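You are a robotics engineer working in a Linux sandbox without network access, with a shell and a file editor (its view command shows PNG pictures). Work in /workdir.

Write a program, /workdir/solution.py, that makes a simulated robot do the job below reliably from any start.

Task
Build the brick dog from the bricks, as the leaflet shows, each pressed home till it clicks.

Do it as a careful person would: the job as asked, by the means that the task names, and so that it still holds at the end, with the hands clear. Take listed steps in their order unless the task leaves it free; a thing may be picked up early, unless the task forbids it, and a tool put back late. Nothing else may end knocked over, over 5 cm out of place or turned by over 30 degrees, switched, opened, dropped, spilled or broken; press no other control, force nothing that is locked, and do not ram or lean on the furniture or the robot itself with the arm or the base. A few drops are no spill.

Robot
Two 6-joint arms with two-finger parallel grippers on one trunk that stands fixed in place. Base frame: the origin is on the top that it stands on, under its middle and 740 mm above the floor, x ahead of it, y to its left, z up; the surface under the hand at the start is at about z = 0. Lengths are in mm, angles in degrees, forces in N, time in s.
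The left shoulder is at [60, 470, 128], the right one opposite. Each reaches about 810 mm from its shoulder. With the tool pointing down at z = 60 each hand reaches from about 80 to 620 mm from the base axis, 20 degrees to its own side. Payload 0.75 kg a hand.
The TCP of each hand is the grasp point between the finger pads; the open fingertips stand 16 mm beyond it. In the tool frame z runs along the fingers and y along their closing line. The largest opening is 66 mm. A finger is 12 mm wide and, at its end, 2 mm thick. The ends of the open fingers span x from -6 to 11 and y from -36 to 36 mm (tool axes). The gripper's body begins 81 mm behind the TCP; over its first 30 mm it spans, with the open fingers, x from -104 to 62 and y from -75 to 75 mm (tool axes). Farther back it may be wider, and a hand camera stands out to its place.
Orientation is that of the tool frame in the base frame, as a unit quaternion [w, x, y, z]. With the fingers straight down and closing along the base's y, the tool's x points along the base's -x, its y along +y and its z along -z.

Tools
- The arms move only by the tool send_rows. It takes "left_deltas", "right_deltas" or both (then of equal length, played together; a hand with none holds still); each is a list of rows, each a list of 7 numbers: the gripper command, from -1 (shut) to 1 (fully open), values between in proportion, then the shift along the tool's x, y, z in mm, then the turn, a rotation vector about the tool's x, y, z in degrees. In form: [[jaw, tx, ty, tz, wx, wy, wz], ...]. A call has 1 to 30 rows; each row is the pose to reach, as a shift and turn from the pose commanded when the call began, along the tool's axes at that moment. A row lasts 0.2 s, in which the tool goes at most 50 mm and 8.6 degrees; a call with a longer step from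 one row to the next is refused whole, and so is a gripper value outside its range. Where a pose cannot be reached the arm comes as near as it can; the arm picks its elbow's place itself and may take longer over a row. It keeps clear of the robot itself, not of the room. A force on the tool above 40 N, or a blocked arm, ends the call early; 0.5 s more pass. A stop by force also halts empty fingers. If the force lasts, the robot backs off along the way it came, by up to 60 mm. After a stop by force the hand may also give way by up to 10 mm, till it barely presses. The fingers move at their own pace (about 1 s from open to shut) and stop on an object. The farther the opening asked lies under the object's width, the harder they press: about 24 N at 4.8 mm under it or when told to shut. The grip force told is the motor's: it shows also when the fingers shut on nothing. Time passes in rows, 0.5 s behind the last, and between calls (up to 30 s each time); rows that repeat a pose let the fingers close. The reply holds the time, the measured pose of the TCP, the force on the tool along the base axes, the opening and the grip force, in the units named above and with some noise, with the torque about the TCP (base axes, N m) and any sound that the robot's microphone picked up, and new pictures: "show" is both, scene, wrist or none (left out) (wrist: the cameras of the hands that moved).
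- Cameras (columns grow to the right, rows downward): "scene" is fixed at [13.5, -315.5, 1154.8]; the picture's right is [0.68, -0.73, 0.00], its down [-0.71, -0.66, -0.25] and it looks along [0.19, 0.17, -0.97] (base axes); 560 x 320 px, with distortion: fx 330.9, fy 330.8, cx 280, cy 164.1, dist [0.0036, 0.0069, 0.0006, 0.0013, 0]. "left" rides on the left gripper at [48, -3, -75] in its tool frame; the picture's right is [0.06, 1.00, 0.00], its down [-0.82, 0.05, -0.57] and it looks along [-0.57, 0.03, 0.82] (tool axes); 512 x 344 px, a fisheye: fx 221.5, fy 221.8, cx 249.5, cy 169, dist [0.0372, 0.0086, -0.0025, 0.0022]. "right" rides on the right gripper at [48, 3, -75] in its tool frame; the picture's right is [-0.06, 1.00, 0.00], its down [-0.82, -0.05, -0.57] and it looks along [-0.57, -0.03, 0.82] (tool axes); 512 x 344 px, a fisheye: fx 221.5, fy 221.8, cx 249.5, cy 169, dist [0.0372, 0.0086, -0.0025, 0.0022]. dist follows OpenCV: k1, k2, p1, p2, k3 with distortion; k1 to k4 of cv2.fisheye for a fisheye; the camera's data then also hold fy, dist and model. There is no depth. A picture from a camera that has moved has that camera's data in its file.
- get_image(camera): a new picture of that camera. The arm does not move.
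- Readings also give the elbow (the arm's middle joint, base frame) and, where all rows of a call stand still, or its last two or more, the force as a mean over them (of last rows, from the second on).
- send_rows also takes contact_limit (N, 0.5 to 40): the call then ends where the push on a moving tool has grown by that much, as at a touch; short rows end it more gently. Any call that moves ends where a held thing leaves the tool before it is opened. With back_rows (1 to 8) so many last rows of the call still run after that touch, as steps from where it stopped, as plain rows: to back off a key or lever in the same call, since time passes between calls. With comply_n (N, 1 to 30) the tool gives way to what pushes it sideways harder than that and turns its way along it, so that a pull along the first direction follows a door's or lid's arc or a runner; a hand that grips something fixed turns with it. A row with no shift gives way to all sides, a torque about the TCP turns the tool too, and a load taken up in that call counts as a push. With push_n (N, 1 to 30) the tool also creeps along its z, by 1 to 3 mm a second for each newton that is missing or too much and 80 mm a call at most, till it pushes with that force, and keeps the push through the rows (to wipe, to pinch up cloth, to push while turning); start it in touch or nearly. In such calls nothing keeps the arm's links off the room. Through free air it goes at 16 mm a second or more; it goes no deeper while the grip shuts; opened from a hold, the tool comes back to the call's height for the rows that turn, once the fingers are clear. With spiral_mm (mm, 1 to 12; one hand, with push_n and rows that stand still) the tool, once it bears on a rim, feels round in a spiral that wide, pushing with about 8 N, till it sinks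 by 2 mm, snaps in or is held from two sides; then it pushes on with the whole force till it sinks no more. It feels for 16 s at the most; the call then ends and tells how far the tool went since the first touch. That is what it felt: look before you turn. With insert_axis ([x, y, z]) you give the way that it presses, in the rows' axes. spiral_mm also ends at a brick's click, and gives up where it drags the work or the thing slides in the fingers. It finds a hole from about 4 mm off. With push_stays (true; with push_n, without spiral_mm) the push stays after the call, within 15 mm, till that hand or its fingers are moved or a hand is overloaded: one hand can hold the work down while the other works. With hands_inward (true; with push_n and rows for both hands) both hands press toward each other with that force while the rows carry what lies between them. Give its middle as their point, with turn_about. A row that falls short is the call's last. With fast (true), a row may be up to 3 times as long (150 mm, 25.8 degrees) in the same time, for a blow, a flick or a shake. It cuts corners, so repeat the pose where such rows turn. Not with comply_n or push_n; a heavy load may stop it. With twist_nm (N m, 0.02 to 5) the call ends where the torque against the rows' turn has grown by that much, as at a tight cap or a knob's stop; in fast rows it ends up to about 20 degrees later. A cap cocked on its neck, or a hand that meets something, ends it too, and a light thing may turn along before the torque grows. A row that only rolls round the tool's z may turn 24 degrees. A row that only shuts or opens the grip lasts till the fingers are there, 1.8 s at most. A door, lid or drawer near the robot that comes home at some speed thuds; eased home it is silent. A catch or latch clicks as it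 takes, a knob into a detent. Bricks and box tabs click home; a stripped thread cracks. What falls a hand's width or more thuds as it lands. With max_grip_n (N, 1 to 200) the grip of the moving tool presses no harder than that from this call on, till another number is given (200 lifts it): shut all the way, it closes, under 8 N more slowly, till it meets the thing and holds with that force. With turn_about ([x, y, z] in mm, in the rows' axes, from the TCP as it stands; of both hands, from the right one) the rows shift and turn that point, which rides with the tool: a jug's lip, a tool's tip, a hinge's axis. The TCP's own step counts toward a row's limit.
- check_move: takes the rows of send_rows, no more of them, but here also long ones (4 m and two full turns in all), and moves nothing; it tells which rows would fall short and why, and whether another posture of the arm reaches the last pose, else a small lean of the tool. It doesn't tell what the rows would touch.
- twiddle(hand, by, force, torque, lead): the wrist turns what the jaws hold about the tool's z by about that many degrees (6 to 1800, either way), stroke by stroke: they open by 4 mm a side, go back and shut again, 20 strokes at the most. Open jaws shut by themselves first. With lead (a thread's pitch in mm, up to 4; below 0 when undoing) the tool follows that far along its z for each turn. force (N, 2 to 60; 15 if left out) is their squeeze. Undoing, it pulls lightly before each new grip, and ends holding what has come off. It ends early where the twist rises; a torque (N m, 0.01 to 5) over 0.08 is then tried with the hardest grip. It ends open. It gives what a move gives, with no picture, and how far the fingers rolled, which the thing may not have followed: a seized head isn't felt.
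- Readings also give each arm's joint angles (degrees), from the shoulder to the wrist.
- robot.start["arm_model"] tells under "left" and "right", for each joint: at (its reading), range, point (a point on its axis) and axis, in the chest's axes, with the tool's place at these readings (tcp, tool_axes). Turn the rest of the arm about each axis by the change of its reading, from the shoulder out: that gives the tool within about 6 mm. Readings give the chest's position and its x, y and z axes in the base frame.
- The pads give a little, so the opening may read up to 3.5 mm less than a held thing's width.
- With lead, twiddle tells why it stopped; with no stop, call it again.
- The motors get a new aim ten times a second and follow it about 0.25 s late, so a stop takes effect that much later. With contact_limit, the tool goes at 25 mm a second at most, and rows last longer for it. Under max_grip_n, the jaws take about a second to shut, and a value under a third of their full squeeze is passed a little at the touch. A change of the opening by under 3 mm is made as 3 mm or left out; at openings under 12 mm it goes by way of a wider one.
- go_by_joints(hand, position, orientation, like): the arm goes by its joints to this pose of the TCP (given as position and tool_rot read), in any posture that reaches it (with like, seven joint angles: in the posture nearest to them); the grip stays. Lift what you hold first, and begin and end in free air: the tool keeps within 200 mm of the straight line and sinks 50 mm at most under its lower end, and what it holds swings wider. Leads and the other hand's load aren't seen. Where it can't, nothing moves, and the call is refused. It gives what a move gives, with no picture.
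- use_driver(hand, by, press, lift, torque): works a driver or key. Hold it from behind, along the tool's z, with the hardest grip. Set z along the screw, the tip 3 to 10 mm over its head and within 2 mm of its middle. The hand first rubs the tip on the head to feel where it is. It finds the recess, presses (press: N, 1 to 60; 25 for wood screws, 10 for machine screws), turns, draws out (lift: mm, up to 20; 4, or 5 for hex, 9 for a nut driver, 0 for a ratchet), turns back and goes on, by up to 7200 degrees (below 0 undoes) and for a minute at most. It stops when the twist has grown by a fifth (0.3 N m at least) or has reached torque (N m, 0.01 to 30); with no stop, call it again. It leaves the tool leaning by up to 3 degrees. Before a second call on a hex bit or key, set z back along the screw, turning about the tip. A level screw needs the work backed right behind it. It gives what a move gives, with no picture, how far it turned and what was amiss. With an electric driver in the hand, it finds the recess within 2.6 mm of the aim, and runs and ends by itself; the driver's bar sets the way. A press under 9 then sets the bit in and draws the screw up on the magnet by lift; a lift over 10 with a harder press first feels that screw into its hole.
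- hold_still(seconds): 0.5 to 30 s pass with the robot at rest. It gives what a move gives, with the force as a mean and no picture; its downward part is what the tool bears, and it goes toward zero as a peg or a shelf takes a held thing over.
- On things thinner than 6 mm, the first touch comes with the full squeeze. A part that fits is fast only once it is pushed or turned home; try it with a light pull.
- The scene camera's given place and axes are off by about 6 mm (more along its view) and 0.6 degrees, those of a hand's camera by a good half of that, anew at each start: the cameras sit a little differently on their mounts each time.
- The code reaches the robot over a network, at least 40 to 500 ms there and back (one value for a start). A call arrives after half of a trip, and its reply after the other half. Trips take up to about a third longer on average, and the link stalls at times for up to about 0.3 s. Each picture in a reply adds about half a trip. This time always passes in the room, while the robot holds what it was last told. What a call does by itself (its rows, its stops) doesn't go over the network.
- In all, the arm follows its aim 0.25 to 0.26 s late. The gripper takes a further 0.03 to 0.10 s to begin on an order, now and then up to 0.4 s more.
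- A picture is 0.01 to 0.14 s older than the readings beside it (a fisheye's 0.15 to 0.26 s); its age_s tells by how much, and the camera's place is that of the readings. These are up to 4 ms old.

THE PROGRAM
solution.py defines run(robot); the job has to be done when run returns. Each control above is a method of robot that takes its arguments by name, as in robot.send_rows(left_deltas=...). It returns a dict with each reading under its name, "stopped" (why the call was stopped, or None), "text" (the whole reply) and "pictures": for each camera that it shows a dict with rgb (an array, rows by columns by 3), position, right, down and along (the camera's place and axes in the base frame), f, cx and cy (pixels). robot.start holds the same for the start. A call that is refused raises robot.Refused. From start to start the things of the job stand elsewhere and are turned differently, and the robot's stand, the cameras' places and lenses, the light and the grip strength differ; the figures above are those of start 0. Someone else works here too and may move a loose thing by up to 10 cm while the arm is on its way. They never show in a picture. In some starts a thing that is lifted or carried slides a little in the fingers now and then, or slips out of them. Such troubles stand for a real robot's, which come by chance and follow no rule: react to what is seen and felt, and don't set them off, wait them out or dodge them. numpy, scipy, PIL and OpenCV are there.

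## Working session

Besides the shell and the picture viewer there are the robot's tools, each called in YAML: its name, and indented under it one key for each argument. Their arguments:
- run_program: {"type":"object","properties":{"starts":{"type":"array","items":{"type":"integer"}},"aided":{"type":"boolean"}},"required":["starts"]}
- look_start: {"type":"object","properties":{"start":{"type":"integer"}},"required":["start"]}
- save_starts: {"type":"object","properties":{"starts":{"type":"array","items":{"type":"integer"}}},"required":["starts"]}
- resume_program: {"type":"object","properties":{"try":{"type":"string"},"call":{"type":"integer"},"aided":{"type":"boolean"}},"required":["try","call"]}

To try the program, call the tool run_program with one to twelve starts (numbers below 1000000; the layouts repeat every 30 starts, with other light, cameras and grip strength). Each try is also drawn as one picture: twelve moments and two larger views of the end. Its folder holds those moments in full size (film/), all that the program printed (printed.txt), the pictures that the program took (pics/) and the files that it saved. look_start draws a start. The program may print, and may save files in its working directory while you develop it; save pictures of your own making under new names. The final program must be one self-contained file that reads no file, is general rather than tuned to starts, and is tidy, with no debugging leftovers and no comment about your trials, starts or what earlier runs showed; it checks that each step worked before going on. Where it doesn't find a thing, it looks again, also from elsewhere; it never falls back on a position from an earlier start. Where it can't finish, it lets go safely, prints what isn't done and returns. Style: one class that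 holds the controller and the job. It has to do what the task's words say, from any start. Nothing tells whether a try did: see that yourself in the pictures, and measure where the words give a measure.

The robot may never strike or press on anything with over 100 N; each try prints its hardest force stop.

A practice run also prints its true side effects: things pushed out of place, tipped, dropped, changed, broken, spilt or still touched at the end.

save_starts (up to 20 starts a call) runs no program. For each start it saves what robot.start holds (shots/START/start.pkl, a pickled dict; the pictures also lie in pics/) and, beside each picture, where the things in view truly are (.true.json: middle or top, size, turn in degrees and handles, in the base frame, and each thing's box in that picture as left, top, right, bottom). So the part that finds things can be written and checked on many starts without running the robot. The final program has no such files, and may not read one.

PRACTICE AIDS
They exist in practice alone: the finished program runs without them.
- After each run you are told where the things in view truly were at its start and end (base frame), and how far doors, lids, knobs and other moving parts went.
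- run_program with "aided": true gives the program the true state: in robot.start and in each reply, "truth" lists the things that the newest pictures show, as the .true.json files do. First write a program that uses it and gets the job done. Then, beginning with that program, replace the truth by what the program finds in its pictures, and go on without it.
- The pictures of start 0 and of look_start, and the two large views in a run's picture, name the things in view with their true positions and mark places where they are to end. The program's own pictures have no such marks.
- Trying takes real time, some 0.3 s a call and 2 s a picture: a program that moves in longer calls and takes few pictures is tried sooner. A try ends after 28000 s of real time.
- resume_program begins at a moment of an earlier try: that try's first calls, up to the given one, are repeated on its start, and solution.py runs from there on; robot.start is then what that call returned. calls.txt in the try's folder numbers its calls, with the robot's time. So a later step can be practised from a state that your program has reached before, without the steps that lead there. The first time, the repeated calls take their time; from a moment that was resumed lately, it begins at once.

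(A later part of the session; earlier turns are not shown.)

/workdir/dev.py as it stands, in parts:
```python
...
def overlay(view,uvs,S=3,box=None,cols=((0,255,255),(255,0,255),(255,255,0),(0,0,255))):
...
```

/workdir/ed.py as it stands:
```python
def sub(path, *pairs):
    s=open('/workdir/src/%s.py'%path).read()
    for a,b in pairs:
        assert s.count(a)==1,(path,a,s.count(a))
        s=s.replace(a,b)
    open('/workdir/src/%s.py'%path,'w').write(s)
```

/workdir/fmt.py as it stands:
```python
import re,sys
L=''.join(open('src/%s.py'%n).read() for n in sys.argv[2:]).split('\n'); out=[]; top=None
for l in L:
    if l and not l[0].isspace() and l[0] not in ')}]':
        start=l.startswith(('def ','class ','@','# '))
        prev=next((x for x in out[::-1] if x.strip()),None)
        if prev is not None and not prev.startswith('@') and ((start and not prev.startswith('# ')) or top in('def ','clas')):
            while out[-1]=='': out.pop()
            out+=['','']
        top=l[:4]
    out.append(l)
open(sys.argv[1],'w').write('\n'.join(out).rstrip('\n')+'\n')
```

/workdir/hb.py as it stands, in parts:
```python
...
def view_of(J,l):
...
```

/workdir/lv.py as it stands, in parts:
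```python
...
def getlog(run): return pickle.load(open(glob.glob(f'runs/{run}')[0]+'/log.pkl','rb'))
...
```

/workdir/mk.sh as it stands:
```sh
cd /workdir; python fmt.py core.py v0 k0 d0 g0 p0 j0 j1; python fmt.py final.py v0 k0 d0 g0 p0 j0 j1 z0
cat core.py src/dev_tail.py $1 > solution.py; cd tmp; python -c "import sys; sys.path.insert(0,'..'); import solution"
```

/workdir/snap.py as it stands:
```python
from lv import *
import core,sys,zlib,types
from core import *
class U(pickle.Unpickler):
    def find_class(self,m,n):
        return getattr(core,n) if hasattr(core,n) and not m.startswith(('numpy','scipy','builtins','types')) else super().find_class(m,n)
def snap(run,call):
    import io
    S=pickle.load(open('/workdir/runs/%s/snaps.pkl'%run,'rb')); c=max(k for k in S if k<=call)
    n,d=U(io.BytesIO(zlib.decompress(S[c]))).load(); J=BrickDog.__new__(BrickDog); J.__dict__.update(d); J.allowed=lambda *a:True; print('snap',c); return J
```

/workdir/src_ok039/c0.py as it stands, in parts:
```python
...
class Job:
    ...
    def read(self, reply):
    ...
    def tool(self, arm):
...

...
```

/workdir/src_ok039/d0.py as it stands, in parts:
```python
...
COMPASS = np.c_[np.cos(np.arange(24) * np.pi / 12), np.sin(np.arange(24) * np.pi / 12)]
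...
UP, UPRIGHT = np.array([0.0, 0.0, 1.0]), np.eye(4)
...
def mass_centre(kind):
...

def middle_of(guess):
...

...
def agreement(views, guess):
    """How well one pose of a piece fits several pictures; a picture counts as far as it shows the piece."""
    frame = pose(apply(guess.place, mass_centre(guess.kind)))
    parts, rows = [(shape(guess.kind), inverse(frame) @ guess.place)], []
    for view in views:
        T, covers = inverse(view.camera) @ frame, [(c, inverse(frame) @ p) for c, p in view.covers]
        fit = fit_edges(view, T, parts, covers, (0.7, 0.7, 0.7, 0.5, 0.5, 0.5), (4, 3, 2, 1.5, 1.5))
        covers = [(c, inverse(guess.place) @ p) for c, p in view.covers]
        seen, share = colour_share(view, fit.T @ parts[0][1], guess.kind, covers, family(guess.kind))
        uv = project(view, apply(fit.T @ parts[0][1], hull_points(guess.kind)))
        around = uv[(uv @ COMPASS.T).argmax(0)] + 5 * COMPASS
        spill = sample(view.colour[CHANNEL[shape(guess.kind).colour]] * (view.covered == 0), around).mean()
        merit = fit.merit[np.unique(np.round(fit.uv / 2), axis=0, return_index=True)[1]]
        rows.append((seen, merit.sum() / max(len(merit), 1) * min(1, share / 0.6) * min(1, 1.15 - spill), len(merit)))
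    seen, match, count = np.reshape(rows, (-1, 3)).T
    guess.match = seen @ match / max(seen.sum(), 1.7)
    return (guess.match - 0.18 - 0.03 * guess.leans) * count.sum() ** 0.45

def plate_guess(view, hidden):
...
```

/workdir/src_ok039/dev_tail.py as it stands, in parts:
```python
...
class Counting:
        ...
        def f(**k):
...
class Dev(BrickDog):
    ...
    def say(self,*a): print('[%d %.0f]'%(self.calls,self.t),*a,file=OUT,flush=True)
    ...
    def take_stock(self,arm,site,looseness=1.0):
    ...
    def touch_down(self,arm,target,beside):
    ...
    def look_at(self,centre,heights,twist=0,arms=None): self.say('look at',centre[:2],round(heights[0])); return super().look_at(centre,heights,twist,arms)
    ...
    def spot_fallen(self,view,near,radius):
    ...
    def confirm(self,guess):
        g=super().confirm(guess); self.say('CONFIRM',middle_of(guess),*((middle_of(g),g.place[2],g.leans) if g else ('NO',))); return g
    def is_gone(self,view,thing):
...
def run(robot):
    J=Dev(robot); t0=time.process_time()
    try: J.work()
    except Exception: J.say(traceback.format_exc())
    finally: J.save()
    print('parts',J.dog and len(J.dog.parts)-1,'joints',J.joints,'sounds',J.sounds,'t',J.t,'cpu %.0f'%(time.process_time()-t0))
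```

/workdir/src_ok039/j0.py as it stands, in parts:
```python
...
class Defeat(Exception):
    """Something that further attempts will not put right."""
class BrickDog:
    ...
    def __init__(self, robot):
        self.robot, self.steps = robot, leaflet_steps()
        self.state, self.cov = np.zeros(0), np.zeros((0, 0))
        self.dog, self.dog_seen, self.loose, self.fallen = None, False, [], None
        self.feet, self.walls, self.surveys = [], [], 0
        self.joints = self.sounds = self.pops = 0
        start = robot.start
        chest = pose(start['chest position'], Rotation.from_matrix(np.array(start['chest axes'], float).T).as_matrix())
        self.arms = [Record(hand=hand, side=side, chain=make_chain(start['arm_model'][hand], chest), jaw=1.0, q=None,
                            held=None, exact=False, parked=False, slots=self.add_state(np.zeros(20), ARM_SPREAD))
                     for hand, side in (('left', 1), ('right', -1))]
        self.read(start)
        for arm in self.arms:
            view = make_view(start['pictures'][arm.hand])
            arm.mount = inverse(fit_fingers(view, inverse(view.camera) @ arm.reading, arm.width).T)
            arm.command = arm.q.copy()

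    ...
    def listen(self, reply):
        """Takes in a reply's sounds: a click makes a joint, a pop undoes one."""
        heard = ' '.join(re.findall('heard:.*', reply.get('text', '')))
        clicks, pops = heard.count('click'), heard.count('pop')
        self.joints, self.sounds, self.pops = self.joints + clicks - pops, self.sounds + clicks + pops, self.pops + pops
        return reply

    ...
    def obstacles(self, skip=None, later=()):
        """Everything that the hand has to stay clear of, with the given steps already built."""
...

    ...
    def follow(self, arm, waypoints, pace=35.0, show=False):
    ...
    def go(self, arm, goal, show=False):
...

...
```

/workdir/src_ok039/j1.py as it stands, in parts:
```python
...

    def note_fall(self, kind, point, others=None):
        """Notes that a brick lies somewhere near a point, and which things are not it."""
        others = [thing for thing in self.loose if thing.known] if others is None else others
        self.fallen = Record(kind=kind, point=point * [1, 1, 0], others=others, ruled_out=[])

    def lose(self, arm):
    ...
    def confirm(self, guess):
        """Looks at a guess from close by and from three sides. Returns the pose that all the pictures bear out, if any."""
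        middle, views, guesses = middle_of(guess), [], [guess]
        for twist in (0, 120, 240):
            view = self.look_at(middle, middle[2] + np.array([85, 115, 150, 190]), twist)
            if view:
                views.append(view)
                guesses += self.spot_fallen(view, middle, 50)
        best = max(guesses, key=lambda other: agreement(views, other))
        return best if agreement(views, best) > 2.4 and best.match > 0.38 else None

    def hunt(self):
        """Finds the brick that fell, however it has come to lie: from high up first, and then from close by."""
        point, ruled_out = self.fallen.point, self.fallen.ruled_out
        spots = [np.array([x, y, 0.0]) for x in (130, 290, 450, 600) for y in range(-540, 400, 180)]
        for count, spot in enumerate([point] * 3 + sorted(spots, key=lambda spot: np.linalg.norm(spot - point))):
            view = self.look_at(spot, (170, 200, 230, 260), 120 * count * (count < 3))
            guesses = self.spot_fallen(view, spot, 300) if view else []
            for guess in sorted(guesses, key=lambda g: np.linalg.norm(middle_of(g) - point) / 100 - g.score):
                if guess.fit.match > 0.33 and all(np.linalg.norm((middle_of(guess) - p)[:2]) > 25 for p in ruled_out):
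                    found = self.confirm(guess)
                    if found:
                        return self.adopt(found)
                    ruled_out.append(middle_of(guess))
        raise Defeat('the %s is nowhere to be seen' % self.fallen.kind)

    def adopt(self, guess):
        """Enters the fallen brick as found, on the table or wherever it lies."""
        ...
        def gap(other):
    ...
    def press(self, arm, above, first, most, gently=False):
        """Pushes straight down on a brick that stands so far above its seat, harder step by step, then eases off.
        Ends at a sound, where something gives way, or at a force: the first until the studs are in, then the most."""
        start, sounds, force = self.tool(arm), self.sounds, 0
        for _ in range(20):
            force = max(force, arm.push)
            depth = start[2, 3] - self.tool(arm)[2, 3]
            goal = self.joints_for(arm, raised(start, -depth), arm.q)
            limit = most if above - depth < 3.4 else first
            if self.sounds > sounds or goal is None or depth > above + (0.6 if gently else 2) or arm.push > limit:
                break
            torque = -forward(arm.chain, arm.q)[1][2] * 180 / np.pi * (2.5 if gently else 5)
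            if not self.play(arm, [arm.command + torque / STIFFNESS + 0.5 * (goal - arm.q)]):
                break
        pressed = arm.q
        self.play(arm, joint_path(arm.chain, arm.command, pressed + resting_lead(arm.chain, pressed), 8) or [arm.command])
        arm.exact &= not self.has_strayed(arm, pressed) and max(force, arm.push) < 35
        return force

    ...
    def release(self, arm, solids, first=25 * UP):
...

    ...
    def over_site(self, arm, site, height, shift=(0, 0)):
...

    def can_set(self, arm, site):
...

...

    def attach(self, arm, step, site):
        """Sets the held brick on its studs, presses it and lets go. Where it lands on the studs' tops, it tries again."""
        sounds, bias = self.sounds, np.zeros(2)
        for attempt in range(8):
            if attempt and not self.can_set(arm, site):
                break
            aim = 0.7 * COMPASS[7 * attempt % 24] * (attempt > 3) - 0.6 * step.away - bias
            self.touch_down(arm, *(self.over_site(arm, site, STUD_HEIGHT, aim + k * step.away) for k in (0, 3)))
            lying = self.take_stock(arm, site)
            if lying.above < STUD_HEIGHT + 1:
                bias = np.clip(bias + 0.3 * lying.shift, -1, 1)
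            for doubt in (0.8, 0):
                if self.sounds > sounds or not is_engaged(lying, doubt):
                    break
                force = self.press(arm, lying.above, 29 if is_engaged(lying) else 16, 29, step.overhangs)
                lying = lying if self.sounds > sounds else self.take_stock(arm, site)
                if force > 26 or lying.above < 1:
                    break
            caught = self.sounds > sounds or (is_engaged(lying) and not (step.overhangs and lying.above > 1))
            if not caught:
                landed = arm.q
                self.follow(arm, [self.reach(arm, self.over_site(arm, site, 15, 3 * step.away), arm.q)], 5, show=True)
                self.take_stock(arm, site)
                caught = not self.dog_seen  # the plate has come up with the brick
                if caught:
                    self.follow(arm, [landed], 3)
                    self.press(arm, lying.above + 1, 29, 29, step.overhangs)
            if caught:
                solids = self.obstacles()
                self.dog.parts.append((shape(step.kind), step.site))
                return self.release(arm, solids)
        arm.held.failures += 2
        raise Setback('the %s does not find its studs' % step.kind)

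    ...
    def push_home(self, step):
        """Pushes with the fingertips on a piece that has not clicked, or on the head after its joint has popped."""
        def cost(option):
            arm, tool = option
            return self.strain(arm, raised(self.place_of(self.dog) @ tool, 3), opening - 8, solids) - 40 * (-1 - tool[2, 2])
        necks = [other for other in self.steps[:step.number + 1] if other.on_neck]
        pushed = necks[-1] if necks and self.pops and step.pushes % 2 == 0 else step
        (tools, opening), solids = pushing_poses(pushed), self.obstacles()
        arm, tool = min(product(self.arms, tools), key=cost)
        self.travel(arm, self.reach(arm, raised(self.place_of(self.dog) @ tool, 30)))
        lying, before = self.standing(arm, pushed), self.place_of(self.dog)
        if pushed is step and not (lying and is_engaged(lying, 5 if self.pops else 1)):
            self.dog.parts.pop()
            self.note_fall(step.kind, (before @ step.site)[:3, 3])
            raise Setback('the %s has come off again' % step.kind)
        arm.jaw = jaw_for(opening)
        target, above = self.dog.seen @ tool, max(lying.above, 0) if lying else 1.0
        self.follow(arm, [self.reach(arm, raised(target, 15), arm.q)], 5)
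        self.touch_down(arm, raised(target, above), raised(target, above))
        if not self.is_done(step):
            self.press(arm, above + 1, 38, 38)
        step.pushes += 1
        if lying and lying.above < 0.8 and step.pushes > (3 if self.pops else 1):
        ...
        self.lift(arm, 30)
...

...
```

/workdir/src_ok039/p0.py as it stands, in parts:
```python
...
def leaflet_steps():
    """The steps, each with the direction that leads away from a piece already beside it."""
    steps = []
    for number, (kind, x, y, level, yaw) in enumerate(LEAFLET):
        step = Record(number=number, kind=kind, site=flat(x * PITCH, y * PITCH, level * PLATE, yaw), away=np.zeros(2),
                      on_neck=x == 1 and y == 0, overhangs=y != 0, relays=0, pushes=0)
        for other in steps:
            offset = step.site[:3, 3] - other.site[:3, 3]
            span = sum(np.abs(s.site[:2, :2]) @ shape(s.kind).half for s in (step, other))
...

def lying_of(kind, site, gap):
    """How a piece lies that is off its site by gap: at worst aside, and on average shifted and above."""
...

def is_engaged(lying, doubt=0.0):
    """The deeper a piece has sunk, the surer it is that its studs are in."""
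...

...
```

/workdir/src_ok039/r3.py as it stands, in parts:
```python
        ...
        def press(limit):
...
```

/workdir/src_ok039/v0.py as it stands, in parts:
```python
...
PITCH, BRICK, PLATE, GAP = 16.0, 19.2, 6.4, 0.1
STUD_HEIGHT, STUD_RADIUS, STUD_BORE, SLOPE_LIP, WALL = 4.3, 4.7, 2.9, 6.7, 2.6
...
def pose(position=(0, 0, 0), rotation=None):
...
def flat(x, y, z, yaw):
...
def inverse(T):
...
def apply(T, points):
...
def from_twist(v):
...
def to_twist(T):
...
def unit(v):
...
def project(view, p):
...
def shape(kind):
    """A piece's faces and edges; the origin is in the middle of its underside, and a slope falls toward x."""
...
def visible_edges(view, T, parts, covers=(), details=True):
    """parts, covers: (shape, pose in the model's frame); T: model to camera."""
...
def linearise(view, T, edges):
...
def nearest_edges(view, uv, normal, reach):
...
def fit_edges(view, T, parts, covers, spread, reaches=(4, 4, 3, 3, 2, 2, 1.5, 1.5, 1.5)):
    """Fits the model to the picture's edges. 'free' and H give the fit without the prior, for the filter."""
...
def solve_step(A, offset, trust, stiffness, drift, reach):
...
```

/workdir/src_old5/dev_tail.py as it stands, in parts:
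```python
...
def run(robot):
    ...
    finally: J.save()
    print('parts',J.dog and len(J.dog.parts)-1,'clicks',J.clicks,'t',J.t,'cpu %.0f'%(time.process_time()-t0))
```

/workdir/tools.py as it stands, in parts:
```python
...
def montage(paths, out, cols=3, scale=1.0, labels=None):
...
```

```bash
cd /workdir; export OMP_NUM_THREADS=1 OPENBLAS_NUM_THREADS=1; cat > e2.py <<'E'
from ed import sub
sub('v0',("own = [s.edges] + [s.knobs if e[2] > 0 else s.hollow] * details","own = [s.edges] + [s.knobs if unit(e)[2] > -0.3 else s.hollow] * details"))
sub('d0',('''def agreement(views, guess):''','''def refined(views, guess):
    """A guess whose pose is fitted freely to several pictures at once."""
    start = frame = pose(apply(guess.place, mass_centre(guess.kind)))
    part, stiffness = inverse(start) @ guess.place, np.diag(1 / np.array([4, 4, 4, 8, 8, 8]) ** 2)
    for reach in (8, 8, 6, 6, 4, 4, 3, 3):
        rows = []
        for view in views:
            T, covers = inverse(view.camera) @ frame, [(c, inverse(frame) @ p) for c, p in view.covers]
            uv, normal, A = linearise(view, T, visible_edges(view, T, [(shape(guess.kind), part)], covers))
            rows.append((A, *nearest_edges(view, uv, normal, reach)))
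        step, _ = solve_step(*map(np.concatenate, zip(*rows)), stiffness, to_twist(inverse(start) @ frame), reach)
        frame = frame @ from_twist(step)
    return Record(kind=guess.kind, place=frame @ part, leans=True)

def agreement(views, guess):'''))
E
python e2.py; sh mk.sh; cat > t36.py <<'E'
from hb import *
import re,io,contextlib
np.set_printoptions(suppress=True,precision=1,linewidth=160)
R=[]
for run in sys.argv[2:]:
    log=getlog(run)['log']; D=open('runs/%s/dev.txt'%run).read().split('\n')
    for line in D:
        if 'CONFIRM' not in line: continue
        call=int(line.split()[0][1:]); near=np.array([float(x) for x in re.findall(r'-?[\d.]+',line.split('CONFIRM')[1])[:3]])
        L=[l for l in log if l['call']<=call and 'confirm' in l['who']][-3:]
        with contextlib.redirect_stdout(io.StringIO()): J=snap(run,L[0]['call']-1)
        if not J.fallen: continue
        V=[];G=[]; t=time.time()
        for l in L:
            v=view_of(J,l); G+=J.spot_fallen(v,near,50); V.append(v)
        if not G: print(run,call,'none'); continue
        t1=time.time()
        A=sorted(G,key=lambda g:-agreement(V,g)); a=agreement(V,A[0])
        B=[refined(V,g) for g in A[:12]]; b=[agreement(V,g) for g in B]; k=int(np.argmax(b)); g=B[k]
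        print(run[:3]+run[9:],call,J.fallen.kind,'NO ' if 'NO' in line else 'yes','old %.1f %.2f'%(a,A[0].match),A[0].place[2]+0,'new %.1f %.2f'%(b[k],g.match),k,g.place[2]+0,'t %.0f %.0f'%(t1-t,time.time()-t1),flush=True)
        g=g if b[k]>a else A[0]
        v=V[0]; f=fit_edges(v,inverse(v.camera)@g.place,[(shape(g.kind),UPRIGHT)],[],(.3,)*6,(2,)); u=project(v,apply(inverse(v.camera),middle_of(g))).clip((60,60),(452,284))
        R.append((overlay(v,[f.uv[::2]],1.6,(u[0]-60,u[1]-60,u[0]+60,u[1]+60)),'%s %d %.1f'%(run[9:],call,max(a,b[k]))))
montage([r[0] for r in R],'tmp/%s.png'%sys.argv[1],8,labels=[r[1] for r in R])
E
(python t36.py a 039_start49 039_start42 039_start46 037_start1 038_start50 > tmp/t36a.txt 2>&1 &  python t36.py b 037_start14 037_start23 037_start6 039_start53 > tmp/t36b.txt 2>&1; wait); cut -c1-170 tmp/t36a.txt tmp/t36b.txt
```

```text
03949 570 black slope NO  old 2.5 0.34 [-0.   0.   1.   0.5] new 8.0 0.70 5 [-0.  -0.4  0.9  5.3] t 5 3
03949 583 black slope NO  old 0.1 0.22 [ 0.1 -1.   0.1 28.4] new 0.1 0.22 1 [ 0.3 -1.  -0.  42.5] t 1 2
03949 598 black slope NO  old -0.5 0.13 [ 0.  1. -0. 16.] new -0.5 0.16 5 [ 0.5  0.9 -0.  12.7] t 1 2
039_start49 609 none
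039_start49 619 none
039_start49 632 none
039_start49 640 none
039_start49 658 none
039_start42 688 none
03942 692 white 1x2 NO  old -1.3 0.11 [ 0.9  0.3 -0.2 17. ] new -1.3 0.10 0 [ 0.9  0.3 -0.1 16.8] t 1 0
039_start42 700 none
039_start42 705 none
039_start42 712 none
039_start42 724 none
03942 729 white 1x2 yes old 2.0 0.35 [  0.2   0.3  -0.9 117.2] new 6.4 0.64 6 [  0.1   0.1   1.  105.7] t 4 2
03942 748 white 1x2 yes old 6.1 0.65 [-1.   0.  -0.   7.8] new 5.8 0.67 2 [-1.   0.   0.   7.7] t 1 2
03942 767 white 1x2 yes old 8.2 0.74 [-0.   0.   1.  -0.2] new 7.8 0.74 0 [-0.   0.   1.   0.1] t 1 2
03942 820 white 1x2 NO  old -0.9 0.10 [-1.   0.   0.   7.9] new -1.0 0.11 2 [-0.   1.  -0.3 28. ] t 1 1
039_start42 824 none
03942 829 white 1x2 yes old 5.2 0.57 [-1.  0.  0.  8.] new 5.0 0.61 4 [-1.   0.   0.1  7.2] t 1 2
03942 847 white 1x2 yes old 8.1 0.74 [-0.   0.   1.   0.3] new 7.8 0.74 1 [-0.   0.   1.   0.3] t 1 2
03946 646 black slope yes old 8.6 0.72 [-0.   0.   1.  -1.9] new 8.0 0.71 3 [-0.  -0.   1.  -1.4] t 2 3
0371 48 black slope NO  old 5.7 0.52 [-0.7 -0.  -0.7 14.6] new 6.3 0.58 3 [-0.7  0.  -0.7 15.8] t 2 1
0371 63 black slope NO  old -0.8 0.11 [-0. -1.  0. 17.] new -1.0 0.12 0 [ 0.  -1.  -0.   4.7] t 1 1
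0371 97 black slope NO  old 1.3 0.28 [-0. -1. -0. 16.] new 0.8 0.27 3 [ 0.  -1.   0.  14.2] t 0 0
037_start1 101 none
0371 129 orange 2x2 yes old 8.8 0.67 [-0.   0.   1.  -0.7] new 8.2 0.66 2 [-0. -0.  1.  0.] t 0 0
0371 180 white 1x2 yes old 5.4 0.59 [-1.   0.   0.   9.4] new 4.8 0.58 2 [-1.   0.  -0.   8.4] t 1 1
0371 200 white 1x2 yes old 6.3 0.61 [ 0.  -0.   1.   1.7] new 4.7 0.54 6 [-0.1  0.   1.   0.3] t 1 1
0371 247 white 2x4 yes old 8.2 0.55 [-0.  0. -1. 24.] new 7.7 0.56 0 [-0.   0.1 -1.  23.4] t 0 1
0371 267 white 2x4 yes old 9.1 0.58 [0.  0.  1.  0.8] new 8.4 0.58 4 [0.  0.  1.  0.8] t 1 2
037_start1 325 none
0371 329 blue plate yes old 9.0 0.64 [ 0.   0.  -1.   8.8] new 8.4 0.64 1 [ 0.   0.  -1.   9.8] t 0 1
0371 354 blue plate yes old 7.3 0.54 [ 0.   0.   1.  -1.1] new 6.4 0.53 0 [ 0.  -0.   1.  -0.3] t 0 1
0371 407 red round yes old 6.3 0.56 [ 0. -0.  1.  0.] new 5.8 0.56 6 [ 0.  -0.   1.   0.1] t 1 1
03850 248 white 2x8 NO  old -0.2 0.20 [ 1.   0.3  0.  67.2] new -0.2 0.20 2 [ 0.7  0.4 -0.5 61.3] t 3 3
03850 253 white 2x8 NO  old 2.0 0.28 [-0.   1.   0.  17.5] new 1.7 0.30 0 [-0.  1.  0. 21.] t 2 3
03850 263 white 2x8 NO  old -0.6 0.18 [-1.   0.2  0.1 71.9] new 0.2 0.22 9 [ 0.9  0.5  0.1 64.1] t 2 2
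03850 268 white 2x8 NO  old 3.0 0.33 [ 0.   1.  -0.  14.4] new 2.4 0.33 0 [ 0.3  1.  -0.1 16. ] t 4 4
03850 274 white 2x8 NO  old -0.2 0.17 [-1.  -0.  -0.1 63.6] new 0.1 0.22 2 [ 1.   0.3 -0.  61.3] t 2 1
03850 284 white 2x8 NO  old -0.4 0.16 [-0.   1.  -0.  16.8] new -0.7 0.17 7 [-0.7  0.7  0.1 52.3] t 2 2
03850 290 white 2x8 yes old 3.9 0.38 [ 0.   1.   0.  17.3] new 3.5 0.39 0 [ 0.   1.   0.1 13.1] t 2 3
03714 45 white 2x8 yes old 9.3 0.51 [-0.  0. -1. 24.] new 8.0 0.50 3 [ 0.  -0.1 -1.  25.4] t 4 3
03714 97 black round yes old 6.3 0.62 [ 0.   0.  -1.  10.3] new 6.0 0.63 10 [ 0.   0.  -1.   9.3] t 1 1
03714 126 black round yes old 5.8 0.55 [ 0.  0.  1. -1.] new 5.4 0.55 2 [-0.   0.   1.  -1.1] t 1 1
037_start14 182 none
03714 328 black 2x3 yes old 5.9 0.53 [-0.   0.  -1.  23.3] new 5.8 0.52 9 [-0.  -0.  -1.  23.8] t 2 2
03714 381 orange 2x4 yes old 9.6 0.62 [-0.  -0.  -1.  22.7] new 9.1 0.63 5 [ 0.   0.  -1.  21.6] t 1 2
03714 407 orange 2x4 yes old 6.6 0.55 [-0.   1.   0.  16.9] new 6.1 0.55 0 [ 0.   1.   0.  15.7] t 0 1
03714 427 orange 2x4 yes old 7.0 0.58 [-0.   1.   0.  16.5] new 6.5 0.58 2 [ 0.   1.   0.  15.7] t 0 1
03714 447 orange 2x4 yes old 10.1 0.64 [ 0.  -0.  -1.  24.2] new 7.8 0.57 0 [-0.   0.1 -1.  21.4] t 0 2
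03714 466 orange 2x4 yes old 10.2 0.63 [-0.  -0.   1.   0.1] new 9.4 0.62 1 [ 0.  -0.   1.  -0.1] t 0 2
03714 587 orange slope yes old 7.1 0.64 [-0.6  0.  -0.8 14.7] new 7.1 0.64 11 [-0.6  0.  -0.8 14.8] t 2 2
03714 676 blue plate yes old 8.4 0.60 [ 0.  -0.   1.  -0.4] new 7.9 0.60 0 [-0.  -0.   1.  -0.1] t 0 2
03723 43 black slope yes old 7.7 0.64 [-0.   0.   1.  -0.7] new 7.0 0.64 0 [-0.   0.   1.   0.2] t 3 2
03723 151 white 1x2 yes old 7.2 0.67 [ 0. -0.  1.  1.] new 6.7 0.66 0 [-0.   0.   1.   0.4] t 1 1
03723 188 white 2x4 yes old 8.4 0.56 [-0.   0.  -1.  22.7] new 7.3 0.54 1 [ 0.  -0.  -1.  23.6] t 1 2
03723 211 white 2x4 yes old 11.0 0.66 [0. 0. 1. 0.] new 10.1 0.65 3 [ 0.   0.   1.  -1.7] t 0 2
03723 259 blue plate yes old 10.3 0.71 [-0.   0.  -1.   8.2] new 9.8 0.71 0 [-0.  -0.  -1.   8.9] t 0 1
03723 281 blue plate yes old 8.4 0.60 [0.  0.  1.  0.1] new 7.9 0.60 2 [ 0.  -0.   1.  -0.1] t 0 1
03723 322 red round yes old 6.0 0.54 [-0.  -0.   1.  -1.6] new 5.3 0.53 3 [-0. -0.  1.  0.] t 2 2
0376 100 black round yes old 5.8 0.59 [ 0.  -0.  -1.   8.5] new 4.3 0.51 3 [ 0.2  0.  -1.  12. ] t 2 1
0376 151 black 2x3 yes old 6.9 0.59 [ 0.   1.  -0.  15.4] new 6.3 0.59 0 [ 0.   1.   0.  15.7] t 1 1
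0376 194 black 2x3 yes old 9.1 0.62 [ 0.  -0.   1.  -3.3] new 7.1 0.55 1 [ 0.1 -0.   1.  -2.3] t 1 1
0376 237 orange 2x4 yes old 11.8 0.71 [-0.  -0.  -1.  18.9] new 11.1 0.71 0 [-0.  -0.  -1.  20.3] t 0 1
0376 271 orange 2x4 yes old 10.0 0.61 [ 0.   0.   1.  -0.6] new 9.3 0.61 0 [ 0.  -0.   1.  -0.2] t 0 1
0376 314 orange slope yes old 5.8 0.52 [-0.7  0.  -0.7 12.5] new 5.6 0.53 0 [-0.7 -0.  -0.7 13.6] t 1 1
0376 334 orange slope yes old 7.1 0.62 [-0.  -0.   1.  -3.6] new 6.7 0.62 1 [-0.  -0.   1.  -2.1] t 1 1
0376 368 blue plate yes old 11.2 0.76 [-0.  -0.  -1.   6.9] new 10.6 0.76 2 [-0.  -0.  -1.   6.7] t 0 1
03953 189 white 2x8 NO  old 1.3 0.27 [-0.5  0.8  0.2 45.6] new 1.6 0.28 0 [-0.5  0.8  0.2 46.3] t 3 3
03953 193 white 2x8 NO  old 1.5 0.27 [-0.   1.   0.  15.7] new 1.9 0.33 5 [-1.   0.  -0.2 59. ] t 3 3
039_start53 199 none
03953 203 white 2x8 NO  old 2.2 0.30 [-1.   0.   0.  65.8] new 1.9 0.31 10 [ 0.8  0.7  0.  42.8] t 3 3
03953 209 white 2x8 yes old 2.1 0.32 [ 0.  1. -0. 16.] new 2.0 0.33 0 [-0.   1.   0.  29.2] t 3 3
03953 215 white 2x8 NO  old 2.0 0.31 [ 0.  1. -0. 16.] new 1.5 0.30 0 [-0.2  1.  -0.1 25.5] t 3 3
03953 219 white 2x8 NO  old 2.1 0.32 [-1.  -0.   0.3 52.5] new 1.9 0.31 0 [-1.  -0.1  0.3 53.1] t 4 3
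03953 223 white 2x8 NO  old 1.3 0.30 [ 0.9  0.2  0.2 68.1] new 1.5 0.31 0 [ 0.9  0.2  0.3 68. ] t 2 2
03953 227 white 2x8 NO  old 0.7 0.25 [-1.  -0.  -0.3 68. ] new 0.5 0.24 0 [-1.  -0.  -0.3 68.3] t 1 0
03953 233 white 2x8 NO  old 2.1 0.32 [ 1.   0.3 -0.  74.1] new 2.1 0.31 0 [ 0.9  0.4 -0.  73.5] t 2 3
03953 241 white 2x8 yes old 3.2 0.38 [-0.   1.   0.  15.8] new 2.8 0.38 0 [ 0.1  1.   0.  23. ] t 3 2
03953 248 white 2x8 NO  old 1.6 0.28 [-1.   0.   0.  65.5] new 1.5 0.27 2 [-0.8 -0.1 -0.5 64. ] t 2 2
03953 252 white 2x8 NO  old 1.8 0.30 [-0.8  0.5 -0.2 69.2] new 2.0 0.37 5 [ 0.8  0.6 -0.2 71.4] t 3 3
03953 256 white 2x8 NO  old 1.8 0.27 [-0.   0.  -1.  22.9] new 1.4 0.29 1 [ 0.9  0.5 -0.1 63.9] t 3 3
03953 262 white 2x8 NO  old 1.4 0.28 [-0.   1.   0.  16.2] new 1.3 0.30 0 [ 0.   1.   0.1 21.3] t 2 2
03953 270 white 2x8 NO  old 2.4 0.33 [ 0.   1.  -0.  28.1] new 2.6 0.37 0 [-0.   1.  -0.1 27.8] t 4 3
039_start53 274 none
039_start53 315 none
039_start53 325 none
```

```bash
cd /workdir; export OMP_NUM_THREADS=1 OPENBLAS_NUM_THREADS=1; cat > e2.py <<'E'
from ed import sub
sub('j0',("self.joints = self.sounds = self.pops = 0","self.joints = self.clicks = self.pops = 0"),
("self.joints, self.sounds, self.pops = self.joints + clicks - pops, self.sounds + clicks + pops, self.pops + pops",
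 "self.joints, self.clicks, self.pops = self.joints + clicks - pops, self.clicks + clicks, self.pops + pops"))
sub('dev_tail',("'sounds',J.sounds","'clicks',J.clicks"))
sub('p0',("""        step = Record(number=number, kind=kind, site=flat(x * PITCH, y * PITCH, level * PLATE, yaw), away=np.zeros(2),
                      on_neck=x == 1 and y == 0, overhangs=y != 0, relays=0, pushes=0)
""","""        step = Record(number=number, kind=kind, site=flat(x * PITCH, y * PITCH, level * PLATE, yaw), away=np.zeros(2),
                      on_neck=x == 1 and y == 0, overhangs=y != 0, relays=0, pushes=0)
        step.sunk = 1.0 if step.overhangs else 3.2 if len(shape(kind).studs) > 4 else 2.0
"""),
('''    """The steps, each with the direction that leads away from a piece already beside it."""''',
'''    """The steps, each with the direction that leads away from a piece already beside it, and with the height
    over its seat to which the piece must have sunk to be let go without a click."""'''))
sub('j1',
('''    def note_fall(self, kind, point, others=None):
        """Notes that a brick lies somewhere near a point, and which things are not it."""
        others = [thing for thing in self.loose if thing.known] if others is None else others
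        self.fallen = Record(kind=kind, point=point * [1, 1, 0], others=others, ruled_out=[])
''','''    def note_fall(self, kind, point, others=None, places=()):
        """Notes that a brick lies somewhere near a point, perhaps at one of the places, and which things are not it."""
        others = [thing for thing in self.loose if thing.known] if others is None else others
        self.fallen = Record(kind=kind, point=point * [1, 1, 0], others=others, places=places, ruled_out=[])
'''),
('''        """Looks at a guess from close by and from three sides. Returns the pose that all the pictures bear out, if any."""''',
'''        """Looks at a guess from close by and from three sides. Returns the pose that the pictures bear out best."""'''),
('''        best = max(guesses, key=lambda other: agreement(views, other))
        return best if agreement(views, best) > 2.4 and best.match > 0.38 else None

    def hunt(self):
        """Finds the brick that fell, however it has come to lie: from high up first, and then from close by."""
        point, ruled_out = self.fallen.point, self.fallen.ruled_out
        spots = [np.array([x, y, 0.0]) for x in (130, 290, 450, 600) for y in range(-540, 400, 180)]
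        for count, spot in enumerate([point] * 3 + sorted(spots, key=lambda spot: np.linalg.norm(spot - point))):
            view = self.look_at(spot, (170, 200, 230, 260), 120 * count * (count < 3))
            guesses = self.spot_fallen(view, spot, 300) if view else []
            for guess in sorted(guesses, key=lambda g: np.linalg.norm(middle_of(g) - point) / 100 - g.score):
                if guess.fit.match > 0.33 and all(np.linalg.norm((middle_of(guess) - p)[:2]) > 25 for p in ruled_out):
                    found = self.confirm(guess)
                    if found:
                        return self.adopt(found)
                    ruled_out.append(middle_of(guess))
        raise Defeat('the %s is nowhere to be seen' % self.fallen.kind)
''','''        guesses.sort(key=lambda other: -agreement(views, other))
        guesses = guesses[:1] + [refined(views, other) for other in [guess] + guesses[:15] if views]
        return max(guesses, key=lambda other: agreement(views, other))

    def suspects(self):
        """Guesses for the fallen brick: its likely places, then what shows from high up, near the fall first."""
        point = self.fallen.point
        yield from (Record(kind=self.fallen.kind, place=place, leans=False) for place in self.fallen.places)
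        spots = [np.array([x, y, 0.0]) for x in (130, 290, 450, 600) for y in range(-540, 400, 180)]
        for count, spot in enumerate([point] * 3 + sorted(spots, key=lambda spot: np.linalg.norm(spot - point))):
            view = self.look_at(spot, (170, 200, 230, 260), 120 * count * (count < 3))
            guesses = [g for g in self.spot_fallen(view, spot, 300) if g.fit.match > 0.33] if view else []
            yield from sorted(guesses, key=lambda g: np.linalg.norm(middle_of(g) - point) / 100 - g.score)

    def hunt(self):
        """Finds the brick that fell, however it has come to lie. If no guess is sure, the best one will do."""
        ruled_out, best = self.fallen.ruled_out, Record(worth=2.4, place=None)
        for guess in self.suspects():
            if all(np.linalg.norm((middle_of(guess) - point) * [1, 1, 0.5]) > 25 for point in ruled_out):
                best = max(best, self.confirm(guess), key=lambda other: other.worth)
                ruled_out.append(middle_of(guess))
                if best.worth > 4 and best.match > 0.44:
                    break
        if best.place is None:
            raise Defeat('the %s is nowhere to be seen' % self.fallen.kind)
        self.adopt(best)
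'''),
("start, sounds, force = self.tool(arm), self.sounds, 0","start, sounds, force = self.tool(arm), self.clicks + self.pops, 0"),
("if self.sounds > sounds or goal is None","if self.clicks + self.pops > sounds or goal is None"),
('''    def attach(self, arm, step, site):
        """Sets the held brick on its studs, presses it and lets go. Where it lands on the studs' tops, it tries again."""
        sounds, bias = self.sounds, np.zeros(2)
        for attempt in range(8):
            if attempt and not self.can_set(arm, site):
                break
            aim = 0.7 * COMPASS[7 * attempt % 24] * (attempt > 3) - 0.6 * step.away - bias
            self.touch_down(arm, *(self.over_site(arm, site, STUD_HEIGHT, aim + k * step.away) for k in (0, 3)))
            lying = self.take_stock(arm, site)
            if lying.above < STUD_HEIGHT + 1:
                bias = np.clip(bias + 0.3 * lying.shift, -1, 1)
            for doubt in (0.8, 0):
                if self.sounds > sounds or not is_engaged(lying, doubt):
                    break
                force = self.press(arm, lying.above, 29 if is_engaged(lying) else 16, 29, step.overhangs)
                lying = lying if self.sounds > sounds else self.take_stock(arm, site)
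                if force > 26 or lying.above < 1:
                    break
            caught = self.sounds > sounds or (is_engaged(lying) and not (step.overhangs and lying.above > 1))
            if not caught:
                landed = arm.q
                self.follow(arm, [self.reach(arm, self.over_site(arm, site, 15, 3 * step.away), arm.q)], 5, show=True)
                self.take_stock(arm, site)
                caught = not self.dog_seen  # the plate has come up with the brick
                if caught:
                    self.follow(arm, [landed], 3)
                    self.press(arm, lying.above + 1, 29, 29, step.overhangs)
            if caught:
                solids = self.obstacles()
                self.dog.parts.append((shape(step.kind), step.site))
                return self.release(arm, solids)
        arm.held.failures += 2
''','''    def seat(self, arm, step, site, lying, clicks, clung):
        """Presses the landed brick if its studs may be in. Returns whether it can be let go."""
        for doubt in (0.8, 0):
            if self.clicks > clicks or not is_engaged(lying, doubt + clung):
                break
            force = self.press(arm, lying.above + clung, 29 if is_engaged(lying, clung) else 16, 29, step.overhangs)
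            lying = lying if self.clicks > clicks else self.take_stock(arm, site)
            if force > 26 or lying.above < 1:
                break
        return self.clicks > clicks or clung > 1 or (is_engaged(lying) and lying.above < step.sunk + clung)

    def attach(self, arm, step, site):
        """Sets the held brick on its studs, presses it and lets go. Where it lands on the studs' tops, it lifts it
        and tries again; where the plate then clings to it and comes up too, it sets both down and presses anew."""
        clicks, bias, clung = self.clicks, np.zeros(2), 0
        for attempt in range(10):
            if not clung:
                if attempt > 7 or (attempt and not self.can_set(arm, site)):
                    break
                aim = 0.7 * COMPASS[7 * attempt % 24] * (attempt > 3) - 0.6 * step.away - bias
                self.touch_down(arm, *(self.over_site(arm, site, STUD_HEIGHT, aim + k * step.away) for k in (0, 3)))
            lying = self.take_stock(arm, site)
            if lying.above < STUD_HEIGHT + 1:
                bias = np.clip(bias + 0.3 * lying.shift, -1, 1)
            if self.seat(arm, step, site, lying, clicks, clung):
                solids = self.obstacles()
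                self.dog.parts.append((shape(step.kind), step.site))
                return self.release(arm, solids)
            landed = arm.q
            self.follow(arm, [self.reach(arm, self.over_site(arm, site, 15, 3 * step.away), arm.q)], 5, show=True)
            self.take_stock(arm, site)
            clung = 0 if self.dog_seen else clung + 1
            if clung:
                self.follow(arm, [landed], 3, show=True)
        arm.held.failures += 2
'''),
('''        if pushed is step and not (lying and is_engaged(lying, 5 if self.pops else 1)):
            self.dog.parts.pop()
            self.note_fall(step.kind, (before @ step.site)[:3, 3])
''','''        if pushed is step and not (lying and is_engaged(lying, 5 if self.pops else 1 - step.pushes / 2)):
            self.dog.parts.pop()
            step.pushes, last = 0, before @ step.site @ (lying.gap if lying else pose(STUD_HEIGHT * UP))
            self.note_fall(step.kind, last[:3, 3], places=[last])
'''),
)
sub('d0',('''    return (guess.match - 0.18 - 0.03 * guess.leans) * count.sum() ** 0.45
''','''    guess.worth = (guess.match - 0.18 - 0.03 * guess.leans) * count.sum() ** 0.45
    return guess.worth
'''))
sub('dev_tail',("*((middle_of(g),g.place[2],g.leans) if g else ('NO',)))","middle_of(g),g.place[2],g.leans,'%.1f %.2f'%(g.worth,g.match),'' if g.worth>4 and g.match>.44 else 'NO')"))
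E
python e2.py; sh mk.sh; grep -n "sounds" src/*.py | grep -v "src/[cer][0-9]" | cut -c1-160; cat src/x_drop.py
```

```text
src/j0.py:73:        """Takes in a reply's sounds: a click makes a joint, a pop undoes one."""
src/j1.py:298:        start, sounds, force = self.tool(arm), self.clicks + self.pops, 0
src/j1.py:304:            if self.clicks + self.pops > sounds or goal is None or depth > above + (0.6 if gently else 2) or arm.push > limit:

VARIANTS=((('black slope',-5,-2,1,0),('orange 2x2',-5,2,1,0),('white 1x2',-1.5,-2,1,0),('white 2x4',4,2,1,0),('blue plate',3.5,2,4,0),('red round',-1,2,1,0)),
(('white 2x8',0,2,1,0),('black round',-3,2,4,0),('black 2x3',-4.5,-2,1,0),('orange 2x4',4,-2,1,0),('orange slope',2,2,4,0),('blue plate',3.5,-2,4,0)))

_deliver=Dev.deliver
def deliver(self,arm,step):
    if not getattr(step,'dropped',0):
        step.dropped=1; rng=np.random.default_rng(int(self.t*10))
        spot=self.free_place(arm,step,np.eye(4)); p=spot[:3,3]+[0,0,rng.uniform(100,115)]; out=unit((p-arm.chain.shoulder)*[1,1,0]); b=np.degrees(np.arctan2(out[1],out[0]))
        for k in range(40):
            T=turned_about(down(*p,b+rng.choice([0,180,90,-90])),p,turn(*np.cross(out,UP)*rng.uniform(55,85)))
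            q=self.joints_for(arm,T)
            if q is not None and clearance(self.obstacles(),T,self.load_points(arm))>8: break
        else: return _deliver(self,arm,step)
        self.travel(arm,q); self.say('DROP',step.kind,p.round(),(T@arm.grip)[2,:3]); self.set_jaw(arm,66); self.lose(arm); raise Setback('dropped')
    _deliver(self,arm,step)
Dev.deliver=deliver
def build(self):
    global LEAFLET
    LEAFLET=VARIANTS[int(self.robot.start['left_position'][0]*10)%2]; self.steps=leaflet_steps()
    for s in self.steps: s.overhangs=False
    self.persist(self.find_dog, lambda: self.dog_seen, 'finding the plate')
    for step in self.steps:
        self.joints,self.pops=step.number,0
        try: self.persist(lambda: self.advance(step), lambda: self.is_done(step), 'the ' + step.kind)
        except Defeat as e:
            self.say('DEFEAT',e); self.fallen=None; self.surveys=0
            for a in self.arms:
                if a.held: self.withdraw(a); self.put_down(a,step)
            self.fallen=None
            for t in self.loose: t.askew=False
            self.dog.parts=(self.dog.parts+[self.dog.parts[0]])[:step.number+2]
Dev.build=build
```

```bash
cd /workdir; export OMP_NUM_THREADS=1 OPENBLAS_NUM_THREADS=1; cat > e2.py <<'E'
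from ed import sub
sub('j1',("if guess.kind == step.kind and any(lying_of(step.kind, site, gap).aside < 1.5 and abs(gap[2, 3]) < 4 for gap in gaps):",
"if guess.kind == step.kind and any(is_engaged(lying_of(step.kind, site, gap), 0.3) and gap[2, 3] > -4 for gap in gaps):"))
E
python e2.py; cat > src/x_top.py <<'E'

_attach,_seat=Dev.attach,Dev.seat
def attach(self,arm,step,site):
    if (step.number+int(self.robot.start['left_position'][0]*10))%3==0 and not getattr(step,'spoilt',0):
        step.spoilt=1; rng=np.random.default_rng(int(self.t*10)); aim=2.5*COMPASS[rng.integers(24)]+2.5*step.away
        self.touch_down(arm,*(self.over_site(arm,site,STUD_HEIGHT,aim+k*step.away) for k in (0,3)))
        self.take_stock(arm,site); self.say('SPOIL',step.number,step.kind,aim)
        solids=self.obstacles(); self.dog.parts.append((shape(step.kind),step.site)); return self.release(arm,solids)
    _attach(self,arm,step,site)
def seat(self,arm,step,site,lying,clicks,clung):
    if clung: self.say('CLUNG',clung)
    if (step.number+int(self.robot.start['left_position'][0]*10))%3==1 and not getattr(step,'spoilt',0) and is_engaged(lying,.3) and self.clicks==clicks:
        step.spoilt=1; self.press(arm,lying.above,5,5,True); self.say('SPOIL lift',step.number,step.kind)
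        return self.clicks>clicks
    return _seat(self,arm,step,site,lying,clicks,clung)
Dev.attach,Dev.seat=attach,seat
E
sh mk.sh src/x_top.py
```

```text
(no output)
```

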